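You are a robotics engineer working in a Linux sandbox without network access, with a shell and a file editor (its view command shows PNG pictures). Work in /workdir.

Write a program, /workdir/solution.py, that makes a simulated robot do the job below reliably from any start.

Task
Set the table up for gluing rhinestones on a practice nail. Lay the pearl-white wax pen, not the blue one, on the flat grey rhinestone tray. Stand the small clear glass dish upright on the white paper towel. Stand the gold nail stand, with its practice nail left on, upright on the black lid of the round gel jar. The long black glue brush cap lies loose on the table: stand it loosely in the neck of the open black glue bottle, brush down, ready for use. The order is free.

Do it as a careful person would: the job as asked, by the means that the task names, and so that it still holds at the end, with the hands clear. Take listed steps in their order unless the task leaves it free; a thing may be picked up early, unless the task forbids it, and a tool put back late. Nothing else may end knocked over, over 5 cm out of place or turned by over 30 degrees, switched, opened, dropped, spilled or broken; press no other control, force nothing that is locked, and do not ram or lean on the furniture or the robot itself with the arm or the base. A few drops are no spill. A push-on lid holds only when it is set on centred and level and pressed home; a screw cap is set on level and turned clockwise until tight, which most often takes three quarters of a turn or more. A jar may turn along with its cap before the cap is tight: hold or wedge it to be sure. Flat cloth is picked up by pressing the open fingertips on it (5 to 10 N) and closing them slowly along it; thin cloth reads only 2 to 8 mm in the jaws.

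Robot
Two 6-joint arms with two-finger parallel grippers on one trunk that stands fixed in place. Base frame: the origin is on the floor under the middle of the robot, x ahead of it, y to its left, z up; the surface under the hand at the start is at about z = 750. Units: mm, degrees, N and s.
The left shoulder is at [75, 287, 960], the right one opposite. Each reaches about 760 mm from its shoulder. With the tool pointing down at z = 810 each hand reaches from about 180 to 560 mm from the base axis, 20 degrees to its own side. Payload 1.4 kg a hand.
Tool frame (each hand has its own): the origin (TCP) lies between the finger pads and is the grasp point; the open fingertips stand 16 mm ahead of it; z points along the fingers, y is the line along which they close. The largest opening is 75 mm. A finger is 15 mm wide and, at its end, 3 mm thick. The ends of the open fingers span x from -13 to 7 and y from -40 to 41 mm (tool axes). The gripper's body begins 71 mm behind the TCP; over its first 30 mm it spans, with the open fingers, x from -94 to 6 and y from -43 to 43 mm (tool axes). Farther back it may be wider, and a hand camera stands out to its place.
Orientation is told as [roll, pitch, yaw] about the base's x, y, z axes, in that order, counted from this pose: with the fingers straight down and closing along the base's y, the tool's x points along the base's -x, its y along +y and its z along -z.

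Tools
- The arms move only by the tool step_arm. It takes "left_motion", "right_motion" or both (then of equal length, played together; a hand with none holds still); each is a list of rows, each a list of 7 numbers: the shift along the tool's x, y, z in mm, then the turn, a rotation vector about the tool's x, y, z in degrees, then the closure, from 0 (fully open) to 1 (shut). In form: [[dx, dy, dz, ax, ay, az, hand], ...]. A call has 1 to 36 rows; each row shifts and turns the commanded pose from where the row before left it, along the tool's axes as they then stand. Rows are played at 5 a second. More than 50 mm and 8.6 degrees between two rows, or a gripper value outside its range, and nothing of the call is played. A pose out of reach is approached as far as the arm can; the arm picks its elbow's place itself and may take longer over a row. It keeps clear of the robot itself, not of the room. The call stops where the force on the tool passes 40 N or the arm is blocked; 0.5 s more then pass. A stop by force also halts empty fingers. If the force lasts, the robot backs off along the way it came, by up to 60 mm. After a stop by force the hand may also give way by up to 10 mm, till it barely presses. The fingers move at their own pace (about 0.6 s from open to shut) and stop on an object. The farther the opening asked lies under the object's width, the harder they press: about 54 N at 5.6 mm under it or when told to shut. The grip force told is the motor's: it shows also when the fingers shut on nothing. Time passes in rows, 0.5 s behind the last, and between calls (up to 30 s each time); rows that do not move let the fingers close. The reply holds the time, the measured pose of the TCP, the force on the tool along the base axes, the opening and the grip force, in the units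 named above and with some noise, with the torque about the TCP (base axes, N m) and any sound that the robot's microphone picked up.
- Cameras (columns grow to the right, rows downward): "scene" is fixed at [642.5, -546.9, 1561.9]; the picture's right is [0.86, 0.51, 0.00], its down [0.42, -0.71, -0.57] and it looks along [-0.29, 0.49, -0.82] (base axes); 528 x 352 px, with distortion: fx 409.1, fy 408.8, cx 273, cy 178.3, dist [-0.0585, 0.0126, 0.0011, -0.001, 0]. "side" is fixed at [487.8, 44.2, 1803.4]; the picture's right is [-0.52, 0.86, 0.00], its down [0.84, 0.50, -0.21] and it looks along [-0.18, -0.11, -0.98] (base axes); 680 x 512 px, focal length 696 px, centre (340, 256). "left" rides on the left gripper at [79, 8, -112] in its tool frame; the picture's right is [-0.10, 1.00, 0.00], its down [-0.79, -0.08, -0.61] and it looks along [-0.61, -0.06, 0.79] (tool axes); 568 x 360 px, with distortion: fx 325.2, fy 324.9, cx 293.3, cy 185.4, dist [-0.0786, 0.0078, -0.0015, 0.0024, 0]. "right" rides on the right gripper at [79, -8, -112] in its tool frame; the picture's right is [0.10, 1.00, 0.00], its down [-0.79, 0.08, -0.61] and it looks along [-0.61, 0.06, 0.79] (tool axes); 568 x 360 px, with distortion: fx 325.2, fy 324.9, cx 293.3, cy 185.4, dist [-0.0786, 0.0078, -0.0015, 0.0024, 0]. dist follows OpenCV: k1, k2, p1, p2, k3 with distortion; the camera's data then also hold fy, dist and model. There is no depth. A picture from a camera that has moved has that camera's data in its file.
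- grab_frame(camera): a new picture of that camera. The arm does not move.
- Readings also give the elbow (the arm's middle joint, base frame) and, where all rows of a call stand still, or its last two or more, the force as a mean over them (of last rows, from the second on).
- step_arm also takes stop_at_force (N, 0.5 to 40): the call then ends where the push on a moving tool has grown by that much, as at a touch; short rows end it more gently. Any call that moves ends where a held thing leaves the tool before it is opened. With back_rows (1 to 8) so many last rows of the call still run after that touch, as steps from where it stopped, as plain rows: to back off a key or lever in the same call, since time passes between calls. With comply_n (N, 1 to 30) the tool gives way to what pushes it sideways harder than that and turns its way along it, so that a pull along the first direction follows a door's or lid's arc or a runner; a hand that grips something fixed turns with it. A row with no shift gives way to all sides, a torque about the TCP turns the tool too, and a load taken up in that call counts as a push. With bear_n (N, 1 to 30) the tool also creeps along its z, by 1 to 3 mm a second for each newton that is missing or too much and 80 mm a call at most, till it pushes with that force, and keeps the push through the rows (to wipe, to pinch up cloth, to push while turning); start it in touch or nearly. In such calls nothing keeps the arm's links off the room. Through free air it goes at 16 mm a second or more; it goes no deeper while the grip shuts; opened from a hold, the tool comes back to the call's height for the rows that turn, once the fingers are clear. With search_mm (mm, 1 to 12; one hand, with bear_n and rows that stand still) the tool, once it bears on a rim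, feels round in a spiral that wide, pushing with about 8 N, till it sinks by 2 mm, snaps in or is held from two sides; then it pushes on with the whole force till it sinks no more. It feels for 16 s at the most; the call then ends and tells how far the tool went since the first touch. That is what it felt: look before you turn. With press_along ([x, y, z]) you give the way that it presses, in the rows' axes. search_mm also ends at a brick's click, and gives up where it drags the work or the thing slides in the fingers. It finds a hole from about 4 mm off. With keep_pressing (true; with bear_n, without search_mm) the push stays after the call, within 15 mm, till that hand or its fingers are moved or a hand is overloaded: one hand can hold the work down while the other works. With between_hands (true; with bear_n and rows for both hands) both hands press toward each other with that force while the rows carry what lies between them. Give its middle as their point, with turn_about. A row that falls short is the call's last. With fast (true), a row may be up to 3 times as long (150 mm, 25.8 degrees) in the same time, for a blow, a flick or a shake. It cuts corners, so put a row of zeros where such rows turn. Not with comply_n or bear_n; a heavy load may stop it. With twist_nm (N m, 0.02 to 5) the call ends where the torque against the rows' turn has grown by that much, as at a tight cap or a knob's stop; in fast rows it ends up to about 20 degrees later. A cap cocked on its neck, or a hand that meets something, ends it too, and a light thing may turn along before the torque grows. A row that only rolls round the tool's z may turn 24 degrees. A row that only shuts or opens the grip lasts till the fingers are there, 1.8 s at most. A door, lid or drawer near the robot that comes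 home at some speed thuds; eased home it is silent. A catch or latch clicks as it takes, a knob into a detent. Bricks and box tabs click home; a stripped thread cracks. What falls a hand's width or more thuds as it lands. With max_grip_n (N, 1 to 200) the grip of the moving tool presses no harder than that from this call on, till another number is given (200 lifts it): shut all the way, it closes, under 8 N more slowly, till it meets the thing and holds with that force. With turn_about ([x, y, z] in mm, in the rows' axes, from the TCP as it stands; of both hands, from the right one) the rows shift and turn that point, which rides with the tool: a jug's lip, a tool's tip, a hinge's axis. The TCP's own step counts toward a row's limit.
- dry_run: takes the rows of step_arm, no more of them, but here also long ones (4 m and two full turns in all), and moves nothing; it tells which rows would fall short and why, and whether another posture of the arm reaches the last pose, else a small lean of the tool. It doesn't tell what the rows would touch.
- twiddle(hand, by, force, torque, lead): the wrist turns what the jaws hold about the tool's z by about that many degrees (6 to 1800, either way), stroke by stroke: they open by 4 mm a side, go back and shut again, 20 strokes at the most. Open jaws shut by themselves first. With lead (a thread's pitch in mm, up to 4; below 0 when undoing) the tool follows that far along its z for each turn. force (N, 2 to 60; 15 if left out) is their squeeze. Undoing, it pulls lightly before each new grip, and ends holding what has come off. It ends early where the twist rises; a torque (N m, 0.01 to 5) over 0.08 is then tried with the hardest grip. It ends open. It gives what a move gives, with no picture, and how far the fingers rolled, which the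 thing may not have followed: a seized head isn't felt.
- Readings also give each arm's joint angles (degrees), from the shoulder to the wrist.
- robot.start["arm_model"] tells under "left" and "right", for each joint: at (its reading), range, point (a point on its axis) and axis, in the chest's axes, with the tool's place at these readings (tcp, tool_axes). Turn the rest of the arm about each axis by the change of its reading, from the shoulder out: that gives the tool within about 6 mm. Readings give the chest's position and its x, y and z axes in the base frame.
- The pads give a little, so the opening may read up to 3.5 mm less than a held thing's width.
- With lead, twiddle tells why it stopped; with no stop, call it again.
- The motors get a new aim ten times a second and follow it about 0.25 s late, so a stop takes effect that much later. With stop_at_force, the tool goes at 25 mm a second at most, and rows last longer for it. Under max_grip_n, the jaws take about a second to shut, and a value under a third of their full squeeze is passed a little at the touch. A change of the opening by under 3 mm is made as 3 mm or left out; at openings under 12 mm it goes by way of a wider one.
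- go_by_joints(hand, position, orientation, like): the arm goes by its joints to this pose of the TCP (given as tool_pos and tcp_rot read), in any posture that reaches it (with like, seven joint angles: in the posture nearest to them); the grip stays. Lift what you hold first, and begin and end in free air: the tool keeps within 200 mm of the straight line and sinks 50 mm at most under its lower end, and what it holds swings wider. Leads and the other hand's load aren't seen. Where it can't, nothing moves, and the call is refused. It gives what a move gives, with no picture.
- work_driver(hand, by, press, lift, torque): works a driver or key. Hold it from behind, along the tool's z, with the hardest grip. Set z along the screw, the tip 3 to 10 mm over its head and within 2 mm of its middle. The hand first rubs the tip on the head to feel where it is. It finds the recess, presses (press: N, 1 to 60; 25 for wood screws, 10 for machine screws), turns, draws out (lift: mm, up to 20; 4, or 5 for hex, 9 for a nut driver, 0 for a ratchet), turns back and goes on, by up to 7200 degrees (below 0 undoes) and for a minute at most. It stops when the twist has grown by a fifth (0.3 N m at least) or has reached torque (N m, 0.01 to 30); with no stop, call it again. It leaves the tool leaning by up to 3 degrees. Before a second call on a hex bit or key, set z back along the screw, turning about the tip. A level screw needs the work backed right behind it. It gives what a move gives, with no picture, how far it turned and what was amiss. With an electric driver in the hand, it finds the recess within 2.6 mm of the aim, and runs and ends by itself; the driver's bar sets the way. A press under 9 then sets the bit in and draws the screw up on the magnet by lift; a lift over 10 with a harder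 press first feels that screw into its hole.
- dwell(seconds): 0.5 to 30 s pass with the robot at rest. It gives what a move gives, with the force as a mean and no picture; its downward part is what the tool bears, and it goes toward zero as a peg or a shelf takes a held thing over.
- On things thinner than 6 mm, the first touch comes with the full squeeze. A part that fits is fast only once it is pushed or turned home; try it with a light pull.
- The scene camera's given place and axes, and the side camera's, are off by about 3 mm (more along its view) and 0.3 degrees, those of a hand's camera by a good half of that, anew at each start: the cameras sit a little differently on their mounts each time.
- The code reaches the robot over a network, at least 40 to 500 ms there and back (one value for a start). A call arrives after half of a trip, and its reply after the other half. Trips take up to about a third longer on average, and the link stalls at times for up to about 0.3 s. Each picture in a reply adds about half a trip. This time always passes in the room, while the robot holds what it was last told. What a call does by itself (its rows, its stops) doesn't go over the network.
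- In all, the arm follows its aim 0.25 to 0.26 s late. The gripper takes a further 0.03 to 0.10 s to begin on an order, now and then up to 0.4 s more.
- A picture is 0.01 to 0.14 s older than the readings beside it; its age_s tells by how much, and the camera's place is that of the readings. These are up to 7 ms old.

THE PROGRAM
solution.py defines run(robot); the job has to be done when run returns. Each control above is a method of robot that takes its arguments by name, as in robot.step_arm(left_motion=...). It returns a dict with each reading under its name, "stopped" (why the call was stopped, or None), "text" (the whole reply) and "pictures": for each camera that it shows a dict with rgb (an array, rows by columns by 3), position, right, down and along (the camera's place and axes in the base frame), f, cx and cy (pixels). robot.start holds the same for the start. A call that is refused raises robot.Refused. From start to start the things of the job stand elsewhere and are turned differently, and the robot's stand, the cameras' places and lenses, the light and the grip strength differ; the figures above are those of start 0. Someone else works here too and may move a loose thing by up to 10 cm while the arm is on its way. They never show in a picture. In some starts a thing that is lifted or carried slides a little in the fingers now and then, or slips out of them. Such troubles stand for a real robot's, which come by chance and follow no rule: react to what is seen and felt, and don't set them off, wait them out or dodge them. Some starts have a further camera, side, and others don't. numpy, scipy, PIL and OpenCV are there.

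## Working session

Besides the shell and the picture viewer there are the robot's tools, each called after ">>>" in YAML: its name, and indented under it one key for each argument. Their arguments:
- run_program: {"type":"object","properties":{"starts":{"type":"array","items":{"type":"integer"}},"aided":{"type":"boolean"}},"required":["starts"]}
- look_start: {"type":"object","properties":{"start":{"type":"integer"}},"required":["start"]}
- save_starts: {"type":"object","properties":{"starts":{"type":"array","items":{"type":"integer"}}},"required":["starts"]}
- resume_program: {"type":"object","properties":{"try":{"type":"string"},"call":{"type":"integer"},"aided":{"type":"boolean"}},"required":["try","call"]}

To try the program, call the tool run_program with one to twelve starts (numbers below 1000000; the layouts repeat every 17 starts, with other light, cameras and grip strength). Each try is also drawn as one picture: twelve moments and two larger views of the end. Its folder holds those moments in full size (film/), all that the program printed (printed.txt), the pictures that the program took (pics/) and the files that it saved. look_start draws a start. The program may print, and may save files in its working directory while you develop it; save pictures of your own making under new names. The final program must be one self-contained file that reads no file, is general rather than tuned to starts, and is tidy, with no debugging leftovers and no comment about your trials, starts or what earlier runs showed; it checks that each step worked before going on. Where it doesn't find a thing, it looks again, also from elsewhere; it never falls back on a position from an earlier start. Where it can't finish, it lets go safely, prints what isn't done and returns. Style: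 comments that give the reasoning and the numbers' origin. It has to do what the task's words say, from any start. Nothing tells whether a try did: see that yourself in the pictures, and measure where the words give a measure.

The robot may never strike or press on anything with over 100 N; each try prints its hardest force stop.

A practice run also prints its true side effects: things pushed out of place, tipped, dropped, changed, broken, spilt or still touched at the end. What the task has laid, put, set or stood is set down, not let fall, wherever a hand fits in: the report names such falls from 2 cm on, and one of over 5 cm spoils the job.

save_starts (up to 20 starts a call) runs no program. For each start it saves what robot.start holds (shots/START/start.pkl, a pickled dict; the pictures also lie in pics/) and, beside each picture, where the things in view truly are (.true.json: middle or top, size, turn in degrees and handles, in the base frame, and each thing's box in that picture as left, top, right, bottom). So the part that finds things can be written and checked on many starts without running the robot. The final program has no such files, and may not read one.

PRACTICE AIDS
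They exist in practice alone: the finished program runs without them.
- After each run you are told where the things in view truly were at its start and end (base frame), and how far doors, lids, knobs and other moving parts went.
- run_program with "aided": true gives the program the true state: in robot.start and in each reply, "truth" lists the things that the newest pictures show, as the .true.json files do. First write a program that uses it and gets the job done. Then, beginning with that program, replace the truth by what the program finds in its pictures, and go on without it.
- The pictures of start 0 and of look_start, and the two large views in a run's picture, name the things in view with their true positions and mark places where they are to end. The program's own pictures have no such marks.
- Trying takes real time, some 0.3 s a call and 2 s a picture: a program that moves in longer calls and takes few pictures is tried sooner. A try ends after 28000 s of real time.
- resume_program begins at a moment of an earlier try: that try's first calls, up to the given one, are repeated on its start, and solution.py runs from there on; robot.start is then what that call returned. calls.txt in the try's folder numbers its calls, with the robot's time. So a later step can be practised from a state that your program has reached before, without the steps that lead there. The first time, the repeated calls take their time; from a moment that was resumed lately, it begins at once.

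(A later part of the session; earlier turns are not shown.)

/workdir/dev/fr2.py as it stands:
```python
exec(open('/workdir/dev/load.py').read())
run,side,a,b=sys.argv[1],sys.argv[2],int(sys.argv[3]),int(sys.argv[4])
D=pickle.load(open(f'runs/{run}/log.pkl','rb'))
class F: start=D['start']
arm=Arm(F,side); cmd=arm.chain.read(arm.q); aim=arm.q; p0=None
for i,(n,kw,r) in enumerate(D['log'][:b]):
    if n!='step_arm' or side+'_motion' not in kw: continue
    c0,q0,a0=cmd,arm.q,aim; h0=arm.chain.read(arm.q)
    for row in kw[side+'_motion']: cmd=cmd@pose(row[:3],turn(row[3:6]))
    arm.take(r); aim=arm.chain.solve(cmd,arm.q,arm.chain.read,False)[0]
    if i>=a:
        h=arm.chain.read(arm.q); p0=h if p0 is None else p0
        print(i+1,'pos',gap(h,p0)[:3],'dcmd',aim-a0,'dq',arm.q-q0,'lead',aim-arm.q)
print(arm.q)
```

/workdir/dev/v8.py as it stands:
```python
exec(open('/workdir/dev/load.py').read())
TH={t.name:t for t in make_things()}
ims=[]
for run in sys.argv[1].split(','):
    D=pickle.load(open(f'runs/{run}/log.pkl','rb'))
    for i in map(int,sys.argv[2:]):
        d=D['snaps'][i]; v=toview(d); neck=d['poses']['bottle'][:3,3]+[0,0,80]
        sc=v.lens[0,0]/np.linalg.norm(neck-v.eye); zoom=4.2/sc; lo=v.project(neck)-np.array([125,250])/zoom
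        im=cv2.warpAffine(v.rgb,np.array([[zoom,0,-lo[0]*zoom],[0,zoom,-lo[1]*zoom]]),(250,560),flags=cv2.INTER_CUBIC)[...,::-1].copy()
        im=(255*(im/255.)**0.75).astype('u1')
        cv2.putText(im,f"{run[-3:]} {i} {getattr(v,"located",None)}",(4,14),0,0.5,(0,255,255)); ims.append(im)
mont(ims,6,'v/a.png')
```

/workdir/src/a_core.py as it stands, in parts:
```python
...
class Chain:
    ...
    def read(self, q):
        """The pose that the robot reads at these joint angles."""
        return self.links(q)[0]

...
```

>>> run_program:
  starts: [19,21,22,28]
  aided: true

```text
start 19: the program ran to its end; ended at 686 s after 526 calls; force stops 0; side effects: glue bottle/cap is still touched; picture: runs/014_start19/film.png
truly, at the start (base frame, mm): pearl wax pen middle [343.0, 60.0, 755.0], turned 13.0 degrees; rhinestone tray middle [380.0, 170.0, 754.0], turned 90.0 degrees; dappen dish middle [424.0, 299.0, 764.0], turned -122.0 degrees; paper towel middle [519.0, 161.0, 751.0], its own corners [[556.0, 231.0, 750.0], [556.0, 231.0, 751.0], [591.0, 127.0, 751.0], [591.0, 127.0, 750.0]], 53% lying open; gold nail stand middle [450.0, -320.0, 768.0], turned 90.0 degrees; gel jar lid middle [496.0, -184.0, 789.0], turned 90.0 degrees; glue brush cap middle [418.0, -20.0, 759.0], turned 90.0 degrees; nail glue bottle middle [359.0, -73.0, 778.0], turned -55.0 degrees; primer brush cap middle [383.0, -225.0, 787.0], turned 98.0 degrees; primer bottle middle [383.0, -225.0, 774.0], turned 98.0 degrees; nail drill handpiece middle [315.0, 247.0, 766.0], turned 90.0 degrees; cotton swab middle [336.0, -229.0, 752.0], turned -168.0 degrees; liner brush middle [424.0, -169.0, 755.0], turned 23.0 degrees; handpiece cradle middle [315.0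, 250.0, 761.0], turned 90.0 degrees; blue wax pen middle [383.0, -244.0, 756.0], turned -173.0 degrees; builder gel jar middle [496.0, -184.0, 770.0], turned 90.0 degrees
truly, at the end (base frame, mm): pearl wax pen middle [343.0, 60.0, 755.0], turned 13.0 degrees; rhinestone tray middle [380.0, 170.0, 754.0], turned 90.0 degrees; dappen dish middle [424.0, 299.0, 764.0], turned -122.0 degrees; paper towel middle [519.0, 161.0, 751.0], its own corners [[556.0, 231.0, 750.0], [556.0, 231.0, 751.0], [591.0, 127.0, 751.0], [591.0, 127.0, 750.0]], 53% lying open; gold nail stand middle [450.0, -320.0, 768.0], turned 90.0 degrees; gel jar lid middle [496.0, -184.0, 789.0], turned 90.0 degrees; glue brush cap middle [367.0, -66.0, 815.0], turned 138.0 degrees; nail glue bottle middle [366.0, -68.0, 779.0], turned -56.0 degrees; liner brush middle [424.0, -169.0, 755.0], turned 23.0 degrees; primer brush cap middle [383.0, -225.0, 787.0], turned 98.0 degrees; primer bottle middle [383.0, -225.0, 774.0], turned 98.0 degrees; cotton swab middle [336.0, -229.0, 752.0], turned -168.0 degrees; builder gel jar middle [496.0, -184.0, 770.0], turned 90.0 degrees; blue wax pen middle [383.0, -244.0, 756.0], turned -173.0 degrees; coiled cord middle [255.0, -139.0, 678.0]; nail drill handpiece middle [315.0, 247.0, 766.0], turned 90.0 degrees
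truly, parts that move: sanding band turns from 0 (shut) to 360 (open) degrees: -0 at the start, -0 to -0 on the way, -0 at the end; direction slider slides from 0 (shut) to 14 (open) mm: 0 at the start, 0 to 0 on the way, 0 at the end; drill power switch turns from -13 (shut) to 13 (open) degrees: -13 at the start, -13 to -13 on the way, -13 at the end; speed dial turns from 0 (shut) to 270 (open) degrees: 0 at the start, 0 to 0 on the way, 0 at the end
Traceback (most recent call last):
  File "solution.py", line 1327, in run
    try: experiment(robot, keep)
         ~~~~~~~~~~^^^^^^^^^^^^^
  File "solution.py", line 1337, in experiment
    job = Job(robot); job.survey(); job.stand_cap()
                                    ~~~~~~~~~~~~~^^
  File "solution.py", line 1288, in stand_cap
    self.insert(arm, heading)
    ~~~~~~~~~~~^^^^^^^^^^^^^^
  File "solution.py", line 1263, in insert
    note("seated", self.pass_rim(arm, heading, COLLAR))
                   ~~~~~~~~~~~~~^^^^^^^^^^^^^^^^^^^^^^
  File "solution.py", line 1244, in pass_rim
    self.gauge(arm)
    ~~~~~~~~~~^^^^^
  File "solution.py", line 1225, in gauge
    raise Setback("the bottle doesn't show where it stood")
<run_path>.Setback: the bottle doesn't show where it stood
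real 1255 cpu 221 calls 526

start 21: the program ran to its end; ended at 462 s after 325 calls; force stops 0; side effects: glue bottle/cap is still touched; picture: runs/014_start21/film.png
truly, at the start (base frame, mm): pearl wax pen middle [397.0, 3.0, 755.0], turned 178.0 degrees; rhinestone tray middle [394.0, 97.0, 754.0], turned -108.0 degrees; dappen dish middle [385.0, 194.0, 764.0], turned -101.0 degrees; paper towel middle [519.0, 110.0, 751.0], its own corners [[556.0, 181.0, 750.0], [556.0, 181.0, 751.0], [591.0, 77.0, 751.0], [591.0, 77.0, 750.0]], 53% lying open; gold nail stand middle [450.0, -370.0, 768.0], turned 90.0 degrees; gel jar lid middle [496.0, -234.0, 789.0], turned 90.0 degrees; glue brush cap middle [417.0, -70.0, 759.0], turned 90.0 degrees; nail glue bottle middle [470.0, -141.0, 778.0], turned 149.0 degrees; primer brush cap middle [383.0, -275.0, 787.0], turned 98.0 degrees; primer bottle middle [383.0, -275.0, 774.0], turned 98.0 degrees; cotton swab middle [336.0, -279.0, 752.0], turned -168.0 degrees; blue wax pen middle [383.0, -294.0, 756.0], turned -173.0 degrees; liner brush middle [424.0, -219.0, 755.0], turned 23.0 degrees; nail drill handpiece middle [315.0, 197.0, 766.0], turned 90.0 degrees; handpiece cradle middle [315.0, 200.0, 761.0], turned 90.0 degrees; practice nail middle [450.0, -370.0, 786.0], turned 90.0 degrees
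truly, at the end (base frame, mm): pearl wax pen middle [397.0, 3.0, 755.0], turned 178.0 degrees; rhinestone tray middle [394.0, 97.0, 754.0], turned -108.0 degrees; dappen dish middle [385.0, 194.0, 764.0], turned -101.0 degrees; paper towel middle [519.0, 110.0, 751.0], its own corners [[556.0, 181.0, 750.0], [556.0, 181.0, 751.0], [591.0, 77.0, 751.0], [591.0, 77.0, 750.0]], 53% lying open; gold nail stand middle [450.0, -370.0, 768.0], turned 90.0 degrees; gel jar lid middle [496.0, -234.0, 789.0], turned 90.0 degrees; glue brush cap middle [460.0, -145.0, 814.0], turned 116.0 degrees; nail glue bottle middle [458.0, -146.0, 782.0], turned 149.0 degrees; liner brush middle [424.0, -219.0, 755.0], turned 23.0 degrees; builder gel jar middle [496.0, -234.0, 770.0], turned 90.0 degrees; primer brush cap middle [383.0, -275.0, 787.0], turned 98.0 degrees; primer bottle middle [383.0, -275.0, 774.0], turned 98.0 degrees; blue wax pen middle [383.0, -294.0, 756.0], turned -173.0 degrees; cotton swab middle [336.0, -279.0, 752.0], turned -168.0 degrees; quilted arm rest middle [642.0, -134.0, 772.0]; practice nail middle [450.0, -370.0, 786.0], turned 90.0 degrees
truly, parts that move: sanding band turns from 0 (shut) to 360 (open) degrees: -0 at the start, -0 to -0 on the way, -0 at the end; direction slider slides from 0 (shut) to 14 (open) mm: 0 at the start, 0 to 0 on the way, 0 at the end; drill power switch turns from -13 (shut) to 13 (open) degrees: -13 at the start, -13 to -13 on the way, -13 at the end; speed dial turns from 0 (shut) to 270 (open) degrees: 0 at the start, 0 to 0 on the way, 0 at the end
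Traceback (most recent call last):
  File "solution.py", line 1327, in run
    try: experiment(robot, keep)
         ~~~~~~~~~~^^^^^^^^^^^^^
  File "solution.py", line 1337, in experiment
    job = Job(robot); job.survey(); job.stand_cap()
                                    ~~~~~~~~~~~~~^^
  File "solution.py", line 1288, in stand_cap
    self.insert(arm, heading)
    ~~~~~~~~~~~^^^^^^^^^^^^^^
  File "solution.py", line 1263, in insert
    note("seated", self.pass_rim(arm, heading, COLLAR))
                   ~~~~~~~~~~~~~^^^^^^^^^^^^^^^^^^^^^^
  File "solution.py", line 1244, in pass_rim
    self.gauge(arm)
    ~~~~~~~~~~^^^^^
  File "solution.py", line 1225, in gauge
    raise Setback("the bottle doesn't show where it stood")
<run_path>.Setback: the bottle doesn't show where it stood
real 745 cpu 141 calls 325

start 22: the program ran to its end; ended at 422 s after 257 calls; force stops 0; side effects: none; picture: runs/014_start22/film.png
truly, at the start (base frame, mm): pearl wax pen middle [476.0, 117.0, 755.0], turned 168.0 degrees; rhinestone tray middle [430.0, 220.0, 754.0], turned 90.0 degrees; dappen dish middle [447.0, 313.0, 764.0], turned -17.0 degrees; paper towel middle [569.0, 210.0, 751.0], its own corners [[606.0, 281.0, 750.0], [606.0, 281.0, 751.0], [641.0, 177.0, 751.0], [641.0, 177.0, 750.0]], 53% lying open; gold nail stand middle [500.0, -270.0, 768.0], turned 90.0 degrees; gel jar lid middle [546.0, -134.0, 789.0], turned 90.0 degrees; glue brush cap middle [467.0, 30.0, 759.0], turned 90.0 degrees; nail glue bottle middle [387.0, 2.0, 778.0], turned -88.0 degrees; nail drill handpiece middle [365.0, 297.0, 766.0], turned 90.0 degrees; primer brush cap middle [433.0, -175.0, 787.0], turned 98.0 degrees; handpiece cradle middle [365.0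, 300.0, 761.0], turned 90.0 degrees; cotton swab middle [386.0, -179.0, 752.0], turned -168.0 degrees; primer bottle middle [433.0, -175.0, 774.0], turned 98.0 degrees; liner brush middle [474.0, -119.0, 755.0], turned 23.0 degrees; blue wax pen middle [433.0, -194.0, 756.0], turned -173.0 degrees; coiled cord middle [305.0, -89.0, 678.0]
truly, at the end (base frame, mm): pearl wax pen middle [476.0, 117.0, 755.0], turned 168.0 degrees; rhinestone tray middle [430.0, 220.0, 754.0], turned 90.0 degrees; dappen dish middle [447.0, 313.0, 764.0], turned -17.0 degrees; paper towel middle [569.0, 210.0, 751.0], its own corners [[606.0, 281.0, 750.0], [606.0, 281.0, 751.0], [641.0, 177.0, 751.0], [641.0, 177.0, 750.0]], 53% lying open; gold nail stand middle [500.0, -270.0, 768.0], turned 90.0 degrees; gel jar lid middle [546.0, -134.0, 789.0], turned 90.0 degrees; glue brush cap middle [381.0, 4.0, 810.0], turned 34.0 degrees; nail glue bottle middle [381.0, 4.0, 778.0], turned -89.0 degrees; direction slider middle [403.0, -390.0, 825.0], slid to 0.0 (shut 0.0, open 14.0); nail drill handpiece middle [365.0, 297.0, 766.0], turned 90.0 degrees; sanding band middle [365.0, 381.0, 766.0], turned to -0.0 degrees (shut 0.0, open 360.0); drill power switch middle [443.0, -382.0, 822.0], turned to -13.0 degrees (shut -13.0, open 13.0); handpiece cradle middle [365.0, 300.0, 761.0], turned 90.0 degrees; speed dial middle [442.0, -441.0, 826.0], turned to 0.0 degrees (shut 0.0, open 270.0); nail drill control box middle [425.0, -420.0, 785.0], turned 90.0 degrees; primer brush cap middle [433.0, -175.0, 787.0], turned 98.0 degrees
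truly, parts that move: sanding band turns from 0 (shut) to 360 (open) degrees: -0 at the start, -0 to -0 on the way, -0 at the end; direction slider slides from 0 (shut) to 14 (open) mm: 0 at the start, 0 to 0 on the way, 0 at the end; drill power switch turns from -13 (shut) to 13 (open) degrees: -13 at the start, -13 to -13 on the way, -13 at the end; speed dial turns from 0 (shut) to 270 (open) degrees: 0 at the start, 0 to 0 on the way, 0 at the end
real 600 cpu 106 calls 257

start 28: the program ran to its end; ended at 533 s after 270 calls; force stops 0; side effects: glue bottle/cap is still touched; picture: runs/014_start28/film.png
truly, at the start (base frame, mm): pearl wax pen middle [385.0, -17.0, 755.0], turned 8.0 degrees; rhinestone tray middle [448.0, 139.0, 754.0], turned 106.0 degrees; dappen dish middle [471.0, 227.0, 764.0], turned 87.0 degrees; paper towel middle [569.0, 111.0, 751.0], its own corners [[606.0, 181.0, 750.0], [606.0, 181.0, 751.0], [641.0, 77.0, 751.0], [641.0, 77.0, 750.0]], 53% lying open; gold nail stand middle [500.0, -370.0, 768.0], turned 90.0 degrees; gel jar lid middle [546.0, -234.0, 789.0], turned 90.0 degrees; glue brush cap middle [468.0, -70.0, 759.0], turned 90.0 degrees; nail glue bottle middle [511.0, -141.0, 778.0], turned -145.0 degrees; primer brush cap middle [433.0, -275.0, 787.0], turned 98.0 degrees; cotton swab middle [386.0, -279.0, 752.0], turned -168.0 degrees; primer bottle middle [433.0, -275.0, 774.0], turned 98.0 degrees; liner brush middle [474.0, -219.0, 755.0], turned 23.0 degrees; nail drill handpiece middle [365.0, 197.0, 766.0], turned 90.0 degrees; blue wax pen middle [433.0, -294.0, 756.0], turned -173.0 degrees; handpiece cradle middle [365.0, 200.0, 761.0], turned 90.0 degrees; coiled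 cord middle [305.0, -189.0, 678.0]
truly, at the end (base frame, mm): pearl wax pen middle [385.0, -17.0, 755.0], turned 8.0 degrees; rhinestone tray middle [448.0, 139.0, 754.0], turned 106.0 degrees; dappen dish middle [471.0, 227.0, 764.0], turned 87.0 degrees; paper towel middle [569.0, 111.0, 751.0], its own corners [[606.0, 181.0, 750.0], [606.0, 181.0, 751.0], [641.0, 77.0, 751.0], [641.0, 77.0, 750.0]], 53% lying open; gold nail stand middle [500.0, -370.0, 768.0], turned 90.0 degrees; gel jar lid middle [546.0, -234.0, 789.0], turned 90.0 degrees; glue brush cap middle [502.0, -145.0, 812.0], turned 141.0 degrees; nail glue bottle middle [501.0, -145.0, 780.0], turned -145.0 degrees; liner brush middle [474.0, -219.0, 755.0], turned 23.0 degrees; builder gel jar middle [546.0, -234.0, 770.0], turned 90.0 degrees; primer brush cap middle [433.0, -275.0, 787.0], turned 98.0 degrees; primer bottle middle [433.0, -275.0, 774.0], turned 98.0 degrees; blue wax pen middle [433.0, -294.0, 756.0], turned -173.0 degrees; cotton swab middle [386.0, -279.0, 752.0], turned -168.0 degrees; quilted arm rest middle [692.0, -134.0, 772.0]; practice nail middle [500.0, -370.0, 786.0], turned 90.0 degrees
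truly, parts that move: sanding band turns from 0 (shut) to 360 (open) degrees: -0 at the start, -0 to -0 on the way, -0 at the end; direction slider slides from 0 (shut) to 14 (open) mm: 0 at the start, 0 to 0 on the way, 0 at the end; drill power switch turns from -13 (shut) to 13 (open) degrees: -13 at the start, -13 to -13 on the way, -13 at the end; clamp lamp switch turns from -13 (shut) to 13 (open) degrees: 13 at the start, 13 to 13 on the way, 13 at the end; speed dial turns from 0 (shut) to 270 (open) degrees: 0 at the start, 0 to 0 on the way, 0 at the end
Traceback (most recent call last):
  File "solution.py", line 1327, in run
    try: experiment(robot, keep)
         ~~~~~~~~~~^^^^^^^^^^^^^
  File "solution.py", line 1337, in experiment
    job = Job(robot); job.survey(); job.stand_cap()
                                    ~~~~~~~~~~~~~^^
  File "solution.py", line 1288, in stand_cap
    self.insert(arm, heading)
    ~~~~~~~~~~~^^^^^^^^^^^^^^
  File "solution.py", line 1263, in insert
    note("seated", self.pass_rim(arm, heading, COLLAR))
                   ~~~~~~~~~~~~~^^^^^^^^^^^^^^^^^^^^^^
  File "solution.py", line 1244, in pass_rim
    self.gauge(arm)
    ~~~~~~~~~~^^^^^
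  File "solution.py", line 1225, in gauge
    raise Setback("the bottle doesn't show where it stood")
<run_path>.Setback: the bottle doesn't show where it stood
real 783 cpu 123 calls 270
```

```bash
cd /workdir; cat > dev/rim.sh <<'E'
for r in "$@"; do echo "== $r"; grep -h "rim\|seated" runs/$r/notes.txt | sed -E 's/\[([0-9]+)\|([0-9]+)\] +rim \[ *([-0-9.]+) +([-0-9.]+) +([-0-9.]+).*/(\3,\4,\5)/; s/\[([0-9]+)\|([0-9]+)\] seated (.*)/<<\2 \3>>\n/' | tr '\n' ' ' | sed 's/>> />>\n/g'; echo; done
E
bash dev/rim.sh 014_start19 014_start21 014_start22 014_start28
```

```text
== 014_start19
(4.2,3.1,-7.2) (3.1,2.2,-2.4) (2.8,1.7,-0.4) (1.1,0.4,-0.4) (1.0,0.4,-0.7) (1.1,0.4,-1.0) (0.4,0.2,-2.4) (1.0,0.6,0.9) (2.5,1.2,2.2) (0.0,0.3,-2.1) (-1.7,-1.0,-0.2) (0.6,0.5,-0.5) (1.0,0.3,-0.2) (0.0,0.2,-2.8) (-2.3,-1.0,-1.8) (0.2,0.2,0.3) (0.8,0.4,3.7) (2.2,0.7,-5.0) (2.2,0.3,-2.2) (1.7,0.6,-2.2) (1.2,0.2,-1.7) (0.9,0.4,-2.2) (-0.1,-0.1,-2.2) (-1.6,-1.6,-0.3) (0.5,-0.7,-2.4) (0.6,-0.4,-2.0) (0.4,-0.5,-1.9) (-1.0,-0.7,-2.1) (-1.0,-0.6,-2.2) (-1.1,-0.5,-2.1) (-0.5,-0.0,-1.9) (-2.2,-0.3,-1.7) (-0.9,-0.3,-1.8) (-0.1,-0.7,-2.2) (-1.6,-0.9,-1.8) (-0.7,-0.6,-2.3) (0.7,-0.6,-3.1) (0.7,-0.6,-3.0) (0.6,-0.8,-1.9) (0.4,-0.2,-1.8) (-1.6,-1.7,-0.4) (-2.1,-1.2,-2.9) (-1.9,-1.0,-2.8) (-1.7,-0.1,-3.3) (-1.5,-1.2,-3.7) (0.0,-0.4,-2.5) (-0.8,-0.6,-2.1) (-0.9,-0.6,-2.1) (-0.7,-0.6,-2.8) (-0.3,-0.4,-2.5) (0.3,-0.2,-2.0) (-1.0,-1.0,-0.2) (-0.5,-1.4,-2.3) (-0.4,-0.1,-2.5) (-0.3,0.1,-2.4) (-2.8,-2.0,-0.5) (-2.1,-0.7,-2.2) (0.8,1.0,-2.4) (0.2,0.9,-2.3) (-0.3,0.3,-2.3) (-1.1,-1.2,-2.0) (-1.0,-1.3,-2.1) (-0.7,-1.1,-2.1) (0.8,-0.2,-2.0) (1.1,-0.1,-2.0) (1.1,0.1,-2.0) (0.6,0.9,-2.2) (-0.4,0.4,-2.2) (-2.1,-0.5,-0.6) (0.0,-0.2,-2.1) (-0.3,-0.5,-2.1) (-1.1,-1.0,-1.6) (0.2,-0.7,-2.3) (0.1,-0.8,-2.4) (0.9,-0.6,-2.1) (1.0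,-0.1,-2.0) (0.7,-0.1,-1.9) (0.5,-0.2,-2.2) (-1.4,-0.7,-2.5) (-1.4,-0.6,-0.6) (-1.1,-0.5,-2.2) (-0.3,-0.1,-2.1) (-0.9,-0.8,-1.4) (-1.0,-0.2,-1.8) (-0.9,-0.1,-2.3) (-1.4,0.0,-1.9) (-1.2,0.2,-2.3) <<190 False>>
 (0.7,-0.3,-9.3) (0.6,-0.1,-4.4) (0.5,-0.0,-2.2) (-1.1,-1.0,-2.0) (-1.1,-1.0,-2.2) (-1.2,-0.8,-2.5) (-0.8,0.1,-2.2) (-0.7,0.4,-1.8) (0.9,0.9,-2.0) (0.9,0.8,-2.2) (0.8,0.8,-2.3) (0.6,0.7,-2.1) (0.4,0.6,-2.0) (0.6,-0.1,-2.1) (-1.0,-0.5,-2.4) (-1.0,-0.3,-2.1) (-0.9,-0.5,-2.1) (-0.3,-0.5,-2.1) (-1.3,-0.8,-0.4) (0.4,-0.3,-2.8) (-0.8,-0.4,-1.6) (-0.3,-0.5,-2.0) (-0.9,-0.7,-2.2) (-0.8,-0.6,-1.9) (-0.7,-0.6,-2.5) (-0.4,-0.2,-2.1) (-1.3,-0.5,-0.3) (-0.8,-0.6,-2.0) (-0.9,-0.5,-2.0) (-0.8,0.3,-2.9) (-1.0,0.7,-3.0) (-1.1,0.6,-3.3) (0.3,0.5,-2.2) (-1.2,-0.4,-2.1) (-0.9,-0.3,-1.9) (0.5,0.2,-1.9) (-0.6,-0.2,-2.9) 
== 014_start21
(-0.5,-2.3,-10.3) (2.7,-0.5,-1.2) (2.6,-0.4,-1.2) (1.8,1.7,-0.3) (-0.0,1.3,-2.6) (0.9,0.9,-0.5) (0.3,1.0,-2.3) (1.1,-0.6,-2.5) (0.9,-0.7,-2.5) (1.2,-0.7,-0.7) (0.6,-1.2,-2.3) (0.3,-0.7,-2.1) (0.5,-0.7,-2.0) (0.1,-0.7,-2.3) (1.6,0.1,-0.1) (2.6,0.8,1.6) (2.2,1.1,1.2) (1.5,0.7,0.0) (1.2,0.7,-0.6) (1.4,0.7,-0.8) (-0.5,0.4,-2.7) (-0.3,0.8,-2.6) (1.5,0.1,-0.4) (1.3,-0.1,-0.4) (0.3,-0.6,-2.2) (0.3,-0.8,0.3) (2.0,-0.1,1.4) (1.3,-0.3,0.3) (2.1,0.1,-0.6) (1.4,0.3,-2.6) (0.7,0.3,-2.8) (0.2,0.0,-2.7) (0.5,0.3,0.7) (2.0,1.2,5.1) (2.5,1.4,-3.9) (0.3,1.4,-3.8) (0.9,0.1,-2.9) (2.1,0.3,-1.8) (0.8,-0.4,-2.8) (1.2,-0.1,-1.3) (1.7,0.0,-1.3) (1.4,-0.9,-1.7) (1.4,-0.8,-1.3) (1.5,-0.7,-1.2) (1.3,-0.4,-1.2) (1.2,-0.2,-1.4) (1.0,-0.1,-1.1) (0.9,0.1,-2.4) (0.7,0.2,-2.8) (-1.1,0.6,-3.7) (-1.2,1.1,-3.1) (0.2,1.1,-2.7) (1.1,0.2,-1.5) (0.7,0.1,-1.4) (0.5,-0.2,-1.1) (0.0,0.2,3.1) <<128 True>>
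 (-0.3,-0.1,0.8) (3.3,1.2,2.7) <<132 True>>
 
== 014_start22
(-0.4,-1.7,-10.3) (1.0,-1.6,-4.8) (1.4,-0.8,0.5) (2.4,-0.9,1.3) (2.4,-0.7,-0.2) (0.8,0.6,-1.9) (0.4,0.6,-2.1) (0.3,0.5,-2.2) (-0.0,0.5,-2.4) (0.9,-0.4,3.0) (1.7,-1.2,-1.5) (1.4,-0.2,-1.8) (0.9,-0.1,-1.6) (0.5,0.3,-1.7) (-1.7,2.0,-2.1) (-0.9,1.0,-1.8) (-0.1,0.1,-1.6) (-0.9,1.0,-1.8) (-0.9,1.0,-1.8) (-0.5,0.5,-1.4) (0.1,-0.2,-0.8) (-0.3,-0.2,1.7) (-0.4,-0.3,3.3) <<62 True>>
 (0.0,-0.7,0.6) (1.0,-2.1,1.4) (-0.5,-0.3,1.3) (-1.5,0.7,3.3) <<70 True>>
 (-1.3,0.2,2.5) <<72 True>>
 
== 014_start28
(-2.4,-1.3,-12.3) (0.9,-0.3,-2.8) (0.4,0.2,-0.5) (-0.7,0.5,2.6) (2.3,1.3,-4.5) (1.4,1.2,-3.3) (1.0,0.9,-1.3) (0.8,0.5,-1.0) (-0.6,-0.2,-2.9) (-1.9,-0.6,-0.9) (-0.8,-0.7,-1.5) (-0.2,-0.7,-1.3) (0.5,-0.7,-1.3) (1.2,0.1,-0.0) (1.2,0.6,-0.1) (1.3,0.7,-1.3) (1.3,0.9,-2.9) (-0.6,0.1,-4.6) (-2.1,-0.3,-4.1) (-1.2,-0.1,-3.3) (1.0,0.7,-1.6) (1.2,0.8,-1.3) (0.9,1.5,-1.5) (0.9,1.6,-1.5) (1.3,1.0,-1.3) (-0.1,0.4,-2.8) (-1.2,-0.3,-1.4) (-0.7,-0.1,-1.5) (0.8,0.3,-0.9) (1.0,0.1,-1.1) (1.0,0.1,-2.0) (0.5,-0.4,-2.8) (0.3,-0.7,-2.6) (0.2,-0.1,-2.7) (-0.2,0.2,1.8) (0.4,0.5,3.4) <<88 True>>
 (0.5,0.2,1.2) (0.2,0.2,2.5) <<92 True>>
 (0.1,0.3,0.9) 
```

```bash
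cd /workdir; python dev/v8.py 014_start21 126 128 130 132 127 129; cp v/a.png v/b.png; python dev/v8.py 014_start19 120 122 124 121 123 125; python - <<'E'
import cv2,numpy as np
cv2.imwrite('/workdir/v/a.png',np.vstack([cv2.imread('/workdir/v/b.png'),cv2.imread('/workdir/v/a.png')])[::-1,::-1])
E
ls start0/pics; grep -o '"name": "[^"]*"' start0/pics/000_side.true.json 2>/dev/null | tr '\n' ' '
```

```text
000_left.json
000_left.png
000_right.json
000_right.png
000_scene.json
000_scene.png
000_side.json
000_side.png
```

View /workdir/v/a.png

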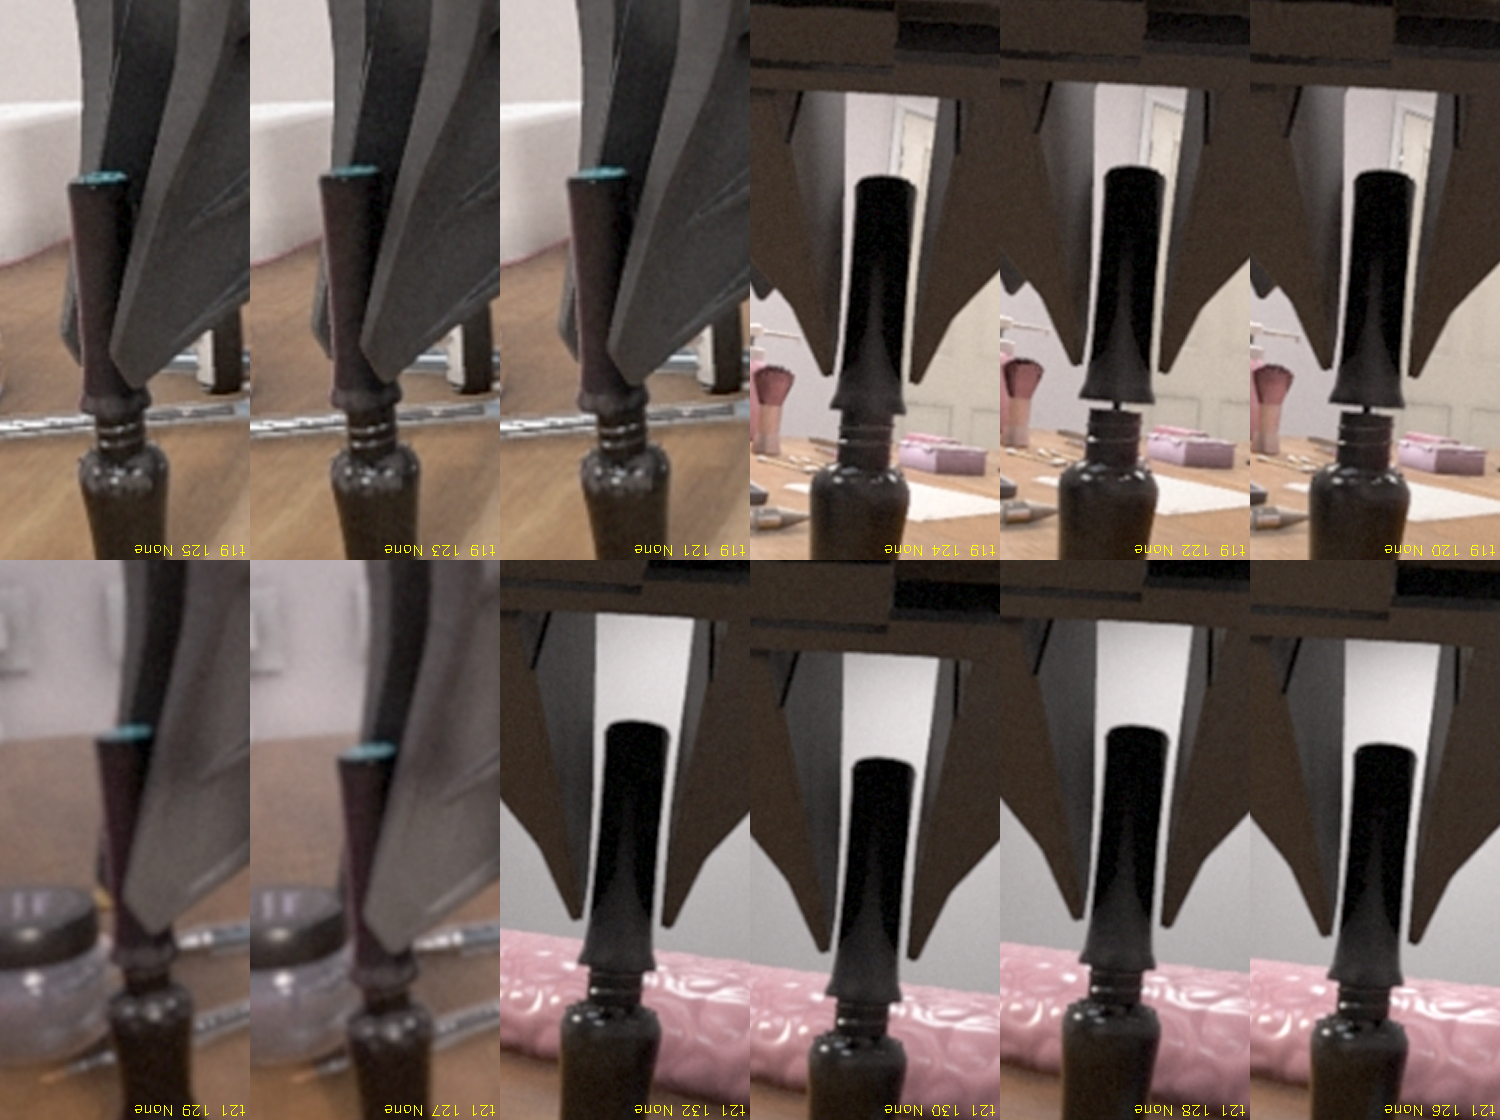

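View /workdir/start0/pics/000_scene.png

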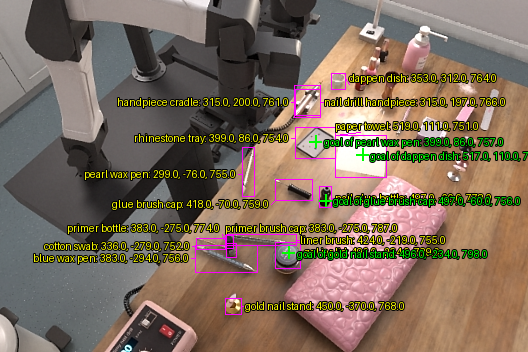

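```bash
cd /workdir; python - <<'E'
import re
L=open('runs/014_start19/notes.txt').read().split('\n')
idx=[i for i,l in enumerate(L) if ' rim ' in l]
def v(l): return re.findall(r'\[([-\d. ]+)\]',l)
for n,i in enumerate(idx):
    if n in list(range(0,12))+list(range(21,26))+list(range(37,42))+list(range(53,58)):
        f=lambda l,k=3:'('+','.join(v(l)[0].split()[:k])+')'
        print(n,L[i].split()[0],'hold',f(L[i-4]),'obs',f(L[i-3]),L[i-3].split()[-1],'own',f(L[i-2]),L[i-2].split()[-1],'nudge',f(L[i-1],5),'miss',f(L[i],6))
E
grep holder runs/014_start19/notes.txt; python dev/fr2.py 014_start19 left 218 232 | cut -c1-190
```

```text
0 [144|14] hold (0.1,0.1,0.0) obs (0.1,0.0,0.0) 0.51 own (1.4,-0.4,-2.0) 0.41 nudge (-2.2,-1.2,2.0,-1.3,1.3) miss (4.2,3.1,-7.2,1.4,-1.8,0.2)
1 [147|16] hold (-0.6,-1.2,-0.1) obs (0.3,0.1,0.0) 0.51 own (-0.3,0.2,-0.5) 0.33 nudge (0.8,0.7,0.5,0.1,-0.1) miss (3.1,2.2,-2.4,1.2,-1.7,0.3)
2 [150|18] hold (-0.1,-0.0,0.1) obs (0.3,0.1,0.0) 0.50 own (-0.4,0.2,-0.1) 0.34 nudge (0.4,-0.3,0.0,-0.2,0.1) miss (2.8,1.7,-0.4,1.2,-1.7,0.1)
3 [153|20] hold (0.0,-0.0,-0.1) obs (0.3,0.1,-0.0) 0.48 own (0.7,-0.4,0.3) 0.38 nudge (-0.5,0.7,-0.4,0.1,-0.1) miss (1.1,0.4,-0.4,0.7,-1.0,0.2)
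4 [156|22] hold (0.1,0.1,0.0) obs (0.4,0.1,0.1) 0.49 own (-0.1,-0.0,0.3) 0.36 nudge (-0.1,-0.3,-0.3,-0.0,0.0) miss (1.0,0.4,-0.7,0.4,-0.8,0.0)
5 [159|24] hold (-0.1,-0.0,0.0) obs (0.7,0.2,0.2) 0.49 own (0.3,-0.1,-0.2) 0.34 nudge (-0.3,0.3,0.1,0.1,-0.1) miss (1.1,0.4,-1.0,0.3,-0.7,0.0)
6 [162|26] hold (-0.0,0.0,0.0) obs (0.6,0.2,0.2) 0.50 own (0.0,0.1,-0.5) 0.39 nudge (0.1,0.0,0.4,-0.0,0.0) miss (0.4,0.2,-2.4,0.1,-0.3,0.2)
7 [165|28] hold (0.0,-0.1,-0.1) obs (0.6,0.2,0.1) 0.48 own (-0.4,0.3,-0.8) 0.34 nudge (0.6,0.1,0.7,0.2,-0.0) miss (1.0,0.6,0.9,0.1,-0.3,0.1)
8 [168|30] hold (-0.0,0.0,0.0) obs (0.6,0.2,0.2) 0.49 own (0.2,-0.3,1.1) 0.38 nudge (-0.3,-0.2,-1.3,-0.1,0.2) miss (2.5,1.2,2.2,0.3,-0.7,0.1)
9 [171|32] hold (0.1,0.0,0.0) obs (0.6,0.3,-0.0) 0.48 own (-0.3,0.3,-0.7) 0.38 nudge (0.3,-0.3,0.7,-0.1,-0.1) miss (0.0,0.3,-2.1,0.2,-0.2,0.1)
10 [174|34] hold (0.1,0.1,0.0) obs (0.8,0.4,-0.1) 0.48 own (-0.4,0.2,-0.1) 0.34 nudge (0.3,-0.3,0.1,0.4,-0.0) miss (-1.7,-1.0,-0.2,-0.4,0.3,0.0)
11 [177|36] hold (-0.1,-0.0,0.0) obs (0.8,0.3,-0.1) 0.48 own (0.6,-0.4,0.6) 0.38 nudge (-0.7,0.2,-0.8,-0.5,0.1) miss (0.6,0.5,-0.5,0.2,-0.1,-0.0)
21 [216|60] hold (-0.3,-0.5,-0.1) obs (0.8,0.3,-0.1) 0.51 own (-0.1,0.2,-0.9) 0.47 nudge (0.2,-0.0,1.0,-0.2,0.1) miss (0.9,0.4,-2.2,1.0,-0.8,-0.1)
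22 [219|62] hold (0.1,0.1,0.0) obs (0.8,0.3,-0.1) 0.51 own (-0.3,0.1,0.1) 0.44 nudge (0.2,-0.1,-0.1,-0.1,-0.1) miss (-0.1,-0.1,-2.2,0.8,-0.3,-0.1)
23 [222|64] hold (-0.2,-0.3,-0.2) obs (1.9,0.7,0.2) 0.34 own (0.5,-0.6,1.9) 0.38 nudge (-0.7,-0.1,-2.1,0.4,-0.1) miss (-1.6,-1.6,-0.3,-0.3,0.5,-0.4)
24 [225|66] hold (0.1,0.0,0.0) obs (1.0,0.4,-0.1) 0.50 own (0.1,0.4,-2.1) 0.45 nudge (0.4,0.9,2.4,0.1,0.0) miss (0.5,-0.7,-2.4,-0.3,0.1,-0.2)
25 [228|68] hold (-0.1,0.0,0.0) obs (1.0,0.4,-0.1) 0.51 own (-0.1,-0.0,0.6) 0.45 nudge (0.0,-0.1,-0.4,-0.7,0.3) miss (0.6,-0.4,-2.0,0.4,-0.2,-0.2)
37 [264|92] hold (-0.2,-0.3,-0.1) obs (2.2,0.8,0.2) 0.50 own (0.2,-0.1,0.1) 0.45 nudge (0.0,0.7,-0.1,0.0,-0.1) miss (0.7,-0.6,-3.0,0.1,0.3,0.1)
38 [267|94] hold (-0.1,-0.5,-0.2) obs (2.3,0.9,-0.1) 0.49 own (-0.2,-0.0,0.6) 0.46 nudge (0.4,0.5,-0.5,0.5,-0.2) miss (0.6,-0.8,-1.9,-0.3,0.4,0.1)
39 [270|96] hold (0.2,0.6,0.2) obs (2.3,0.9,-0.1) 0.50 own (0.1,-0.1,0.3) 0.45 nudge (-0.3,-0.5,-0.4,-0.5,0.2) miss (0.4,-0.2,-1.8,0.1,0.2,0.2)
40 [273|98] hold (0.1,0.0,0.0) obs (3.3,1.2,0.4) 0.34 own (0.3,-0.5,1.9) 0.42 nudge (-0.7,-0.4,-2.4,0.2,-0.2) miss (-1.6,-1.7,-0.4,-0.8,1.1,-0.2)
41 [276|100] hold (-0.1,-0.0,-0.1) obs (3.7,1.3,0.7) 0.28 own (0.7,-0.3,-0.0) 0.34 nudge (-0.6,0.1,-0.0,0.2,-0.2) miss (-2.1,-1.2,-2.9,-0.9,1.4,-0.3)
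53 [312|124] hold (0.3,0.6,0.0) obs (2.7,1.0,-0.0) 0.49 own (-0.0,0.0,-0.0) 0.46 nudge (-0.2,-0.6,-0.3,-0.1,0.0) miss (-0.4,-0.1,-2.5,-0.8,0.9,0.1)
54 [315|126] hold (-0.2,-0.3,-0.3) obs (2.9,1.1,0.0) 0.48 own (0.4,0.2,-2.2) 0.44 nudge (-0.3,-0.1,2.4,-0.3,0.3) miss (-0.3,0.1,-2.4,-0.4,0.3,0.0)
55 [318|128] hold (-0.1,-0.0,0.1) obs (3.4,1.1,0.8) 0.20 own (-0.3,-0.4,2.7) 0.26 nudge (0.2,-0.2,-2.8,-0.0,0.0) miss (-2.8,-2.0,-0.5,-0.6,1.1,-0.2)
56 [321|130] hold (0.1,0.0,0.0) obs (3.6,1.3,0.2) 0.41 own (0.6,-0.1,-1.0) 0.44 nudge (-0.6,-0.1,1.0,0.0,0.1) miss (-2.1,-0.7,-2.2,-0.6,1.0,-0.1)
57 [324|132] hold (-0.1,-0.0,0.1) obs (2.9,1.1,0.0) 0.48 own (-1.4,0.8,-0.6) 0.46 nudge (1.4,-0.9,0.5,-0.2,0.0) miss (0.8,1.0,-2.4,0.0,0.2,-0.3)
[102|7] holder right 60
[ 45.55  12.05 127.98   0.75  76.57 -12.33]
```

```bash
cd /workdir; grep "seated\|holder" runs/014_start22/notes.txt; sed -n '224,232p' runs/014_start22/calls.txt | cut -c1-150; cat > solution.py <<'E'
import numpy as np
from scipy.spatial.transform import Rotation
DOWN=np.diag([-1.,1,-1])
def run(robot):
    r=robot.step_arm(left_motion=[[0,0,0,0,0,0,1]])
    R=Rotation.from_euler('xyz',r['left_tcp_rot'],degrees=True).as_matrix()@DOWN
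    down=R.T@[0,0,-1.]
    def show(tag,r):
        t={x['name']:x for x in robot.grab_frame(camera='right')['truth']}
        print(tag,r['left_tool_pos'],r['left_ft_force'],[(t[n]['centre'],t[n]['tilt'],t[n]['foot_top_z']) for n in ('glue brush cap','nail glue bottle') if n in t])
    show('start',r)
    for k in range(7):
        r=robot.step_arm(left_motion=[[*map(float,down*2),0,0,0,1]]*2+[[0,0,0,0,0,0,1]]*2); show(f'down{k}',r)
    for k in range(5):
        r=robot.step_arm(left_motion=[[*map(float,-down*4),0,0,0,1]]*2+[[0,0,0,0,0,0,1]]*2); show(f'up{k}',r)
E
```

```text
[102|7] holder left -45
[219|62] seated True
[231|70] seated True
[234|72] seated True
224 370.3 s grab_frame
225 370.5 s grab_frame
226 373.1 s step_arm
227 373.2 s grab_frame
228 373.4 s grab_frame
229 375.6 s step_arm
230 375.8 s grab_frame
231 376.0 s grab_frame
232 378.9 s step_arm
```

>>> resume_program:
  try: "014_start22"
  call: 219
  aided: true

```text
start 22: the program ran to its end; ended at 385 s after 26 calls; force stops 0; side effects: glue bottle/cap is still touched; picture: runs/015_start22/film.png
truly, at the start (base frame, mm): pearl wax pen middle [476.0, 117.0, 755.0], turned 168.0 degrees; rhinestone tray middle [430.0, 220.0, 754.0], turned 90.0 degrees; dappen dish middle [447.0, 313.0, 764.0], turned -17.0 degrees; paper towel middle [569.0, 210.0, 751.0], its own corners [[606.0, 281.0, 750.0], [606.0, 281.0, 751.0], [641.0, 177.0, 751.0], [641.0, 177.0, 750.0]], 53% lying open; gold nail stand middle [500.0, -270.0, 768.0], turned 90.0 degrees; gel jar lid middle [546.0, -134.0, 789.0], turned 90.0 degrees; glue brush cap middle [467.0, 30.0, 759.0], turned 90.0 degrees; nail glue bottle middle [387.0, 2.0, 778.0], turned -88.0 degrees; nail drill handpiece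 middle [365.0, 297.0, 766.0], turned 90.0 degrees; primer brush cap middle [433.0, -175.0, 787.0], turned 98.0 degrees; handpiece cradle middle [365.0, 300.0, 761.0], turned 90.0 degrees; cotton swab middle [386.0, -179.0, 752.0], turned -168.0 degrees; primer bottle middle [433.0, -175.0, 774.0], turned 98.0 degrees; liner brush middle [474.0, -119.0, 755.0], turned 23.0 degrees; blue wax pen middle [433.0, -194.0, 756.0], turned -173.0 degrees; coiled cord middle [305.0, -89.0, 678.0]
truly, at the end (base frame, mm): pearl wax pen middle [476.0, 117.0, 755.0], turned 168.0 degrees; rhinestone tray middle [430.0, 220.0, 754.0], turned 90.0 degrees; dappen dish middle [447.0, 313.0, 764.0], turned -17.0 degrees; paper towel middle [569.0, 210.0, 751.0], its own corners [[606.0, 281.0, 750.0], [606.0, 281.0, 751.0], [641.0, 177.0, 751.0], [641.0, 177.0, 750.0]], 53% lying open; gold nail stand middle [500.0, -270.0, 768.0], turned 90.0 degrees; gel jar lid middle [546.0, -134.0, 789.0], turned 90.0 degrees; glue brush cap middle [384.0, 6.0, 812.0], turned 34.0 degrees; nail glue bottle middle [381.0, 8.0, 781.0], turned -89.0 degrees; primer brush cap middle [433.0, -175.0, 787.0], turned 98.0 degrees; cotton swab middle [386.0, -179.0, 752.0], turned -168.0 degrees; primer bottle middle [433.0, -175.0, 774.0], turned 98.0 degrees; liner brush middle [474.0, -119.0, 755.0], turned 23.0 degrees; blue wax pen middle [433.0, -194.0, 756.0], turned -173.0 degrees; coiled cord middle [305.0, -89.0, 678.0]; builder gel jar middle [546.0, -134.0, 770.0], turned 90.0 degrees; practice nail middle [500.0, -270.0, 786.0], turned 90.0 degrees
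truly, parts that move: sanding band turns from 0 (shut) to 360 (open) degrees: -0 at the start, -0 to -0 on the way, -0 at the end; direction slider slides from 0 (shut) to 14 (open) mm: 0 at the start, 0 to 0 on the way, 0 at the end; drill power switch turns from -13 (shut) to 13 (open) degrees: -13 at the start, -13 to -13 on the way, -13 at the end; speed dial turns from 0 (shut) to 270 (open) degrees: 0 at the start, 0 to 0 on the way, 0 at the end
start [380.4, 2.0, 831.7] [-1.0, 0.6, 2.5] [([388.0, 3.0, 810.0], 0, [763.0, 858.0]), ([388.0, 2.0, 779.0], 0, [750.0, 807.0])]
down0 [382.1, 1.0, 831.7] [-0.8, 0.6, 4.4] [([389.0, 1.0, 811.0], 1, [763.0, 858.0]), ([390.0, 1.0, 779.0], 1, [750.0, 808.0])]
down1 [384.0, -0.2, 831.6] [-1.7, 1.1, 5.6] [([391.0, -1.0, 811.0], 2, [763.0, 858.0]), ([392.0, -1.0, 779.0], 2, [750.0, 808.0])]
down2 [385.6, -2.1, 831.4] [-1.1, 1.0, 5.3] [([393.0, -2.0, 811.0], 3, [763.0, 859.0]), ([394.0, -3.0, 779.0], 3, [750.0, 808.0])]
down3 [387.0, -3.4, 831.3] [-2.3, 2.5, 7.1] [([395.0, -4.0, 811.0], 4, [763.0, 859.0]), ([397.0, -5.0, 779.0], 4, [750.0, 809.0])]
down4 [388.2, -4.8, 830.8] [-2.3, 3.2, 5.8] [([396.0, -5.0, 811.0], 3, [763.0, 859.0]), ([397.0, -6.0, 779.0], 2, [750.0, 808.0])]
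down5 [389.8, -6.6, 830.1] [-2.6, 3.3, 8.5] [([398.0, -6.0, 810.0], 1, [763.0, 858.0]), ([398.0, -7.0, 779.0], 1, [750.0, 807.0])]
down6 [391.0, -8.4, 829.9] [-3.5, 4.3, 8.7] [([399.0, -8.0, 810.0], 0, [763.0, 858.0]), ([399.0, -8.0, 779.0], 0, [750.0, 807.0])]
up0 [390.9, -8.5, 830.4] [-1.0, 0.7, 1.0] [([399.0, -8.0, 810.0], 0, [763.0, 858.0]), ([399.0, -8.0, 779.0], 0, [750.0, 807.0])]
up1 [388.8, -5.5, 831.3] [-0.1, -1.6, -0.6] [([396.0, -5.0, 811.0], 2, [763.0, 858.0]), ([395.0, -4.0, 779.0], 2, [750.0, 808.0])]
up2 [385.6, -2.0, 832.1] [2.2, -0.8, -2.0] [([392.0, -1.0, 811.0], 4, [763.0, 859.0]), ([390.0, 0.0, 779.0], 4, [750.0, 809.0])]
up3 [381.5, 0.8, 832.8] [2.0, -1.2, -2.9] [([387.0, 3.0, 811.0], 6, [763.0, 860.0]), ([385.0, 5.0, 780.0], 6, [749.0, 810.0])]
up4 [379.1, 4.4, 834.0] [2.2, -0.6, -2.9] [([384.0, 6.0, 812.0], 7, [764.0, 861.0]), ([381.0, 8.0, 781.0], 7, [750.0, 812.0])]
```

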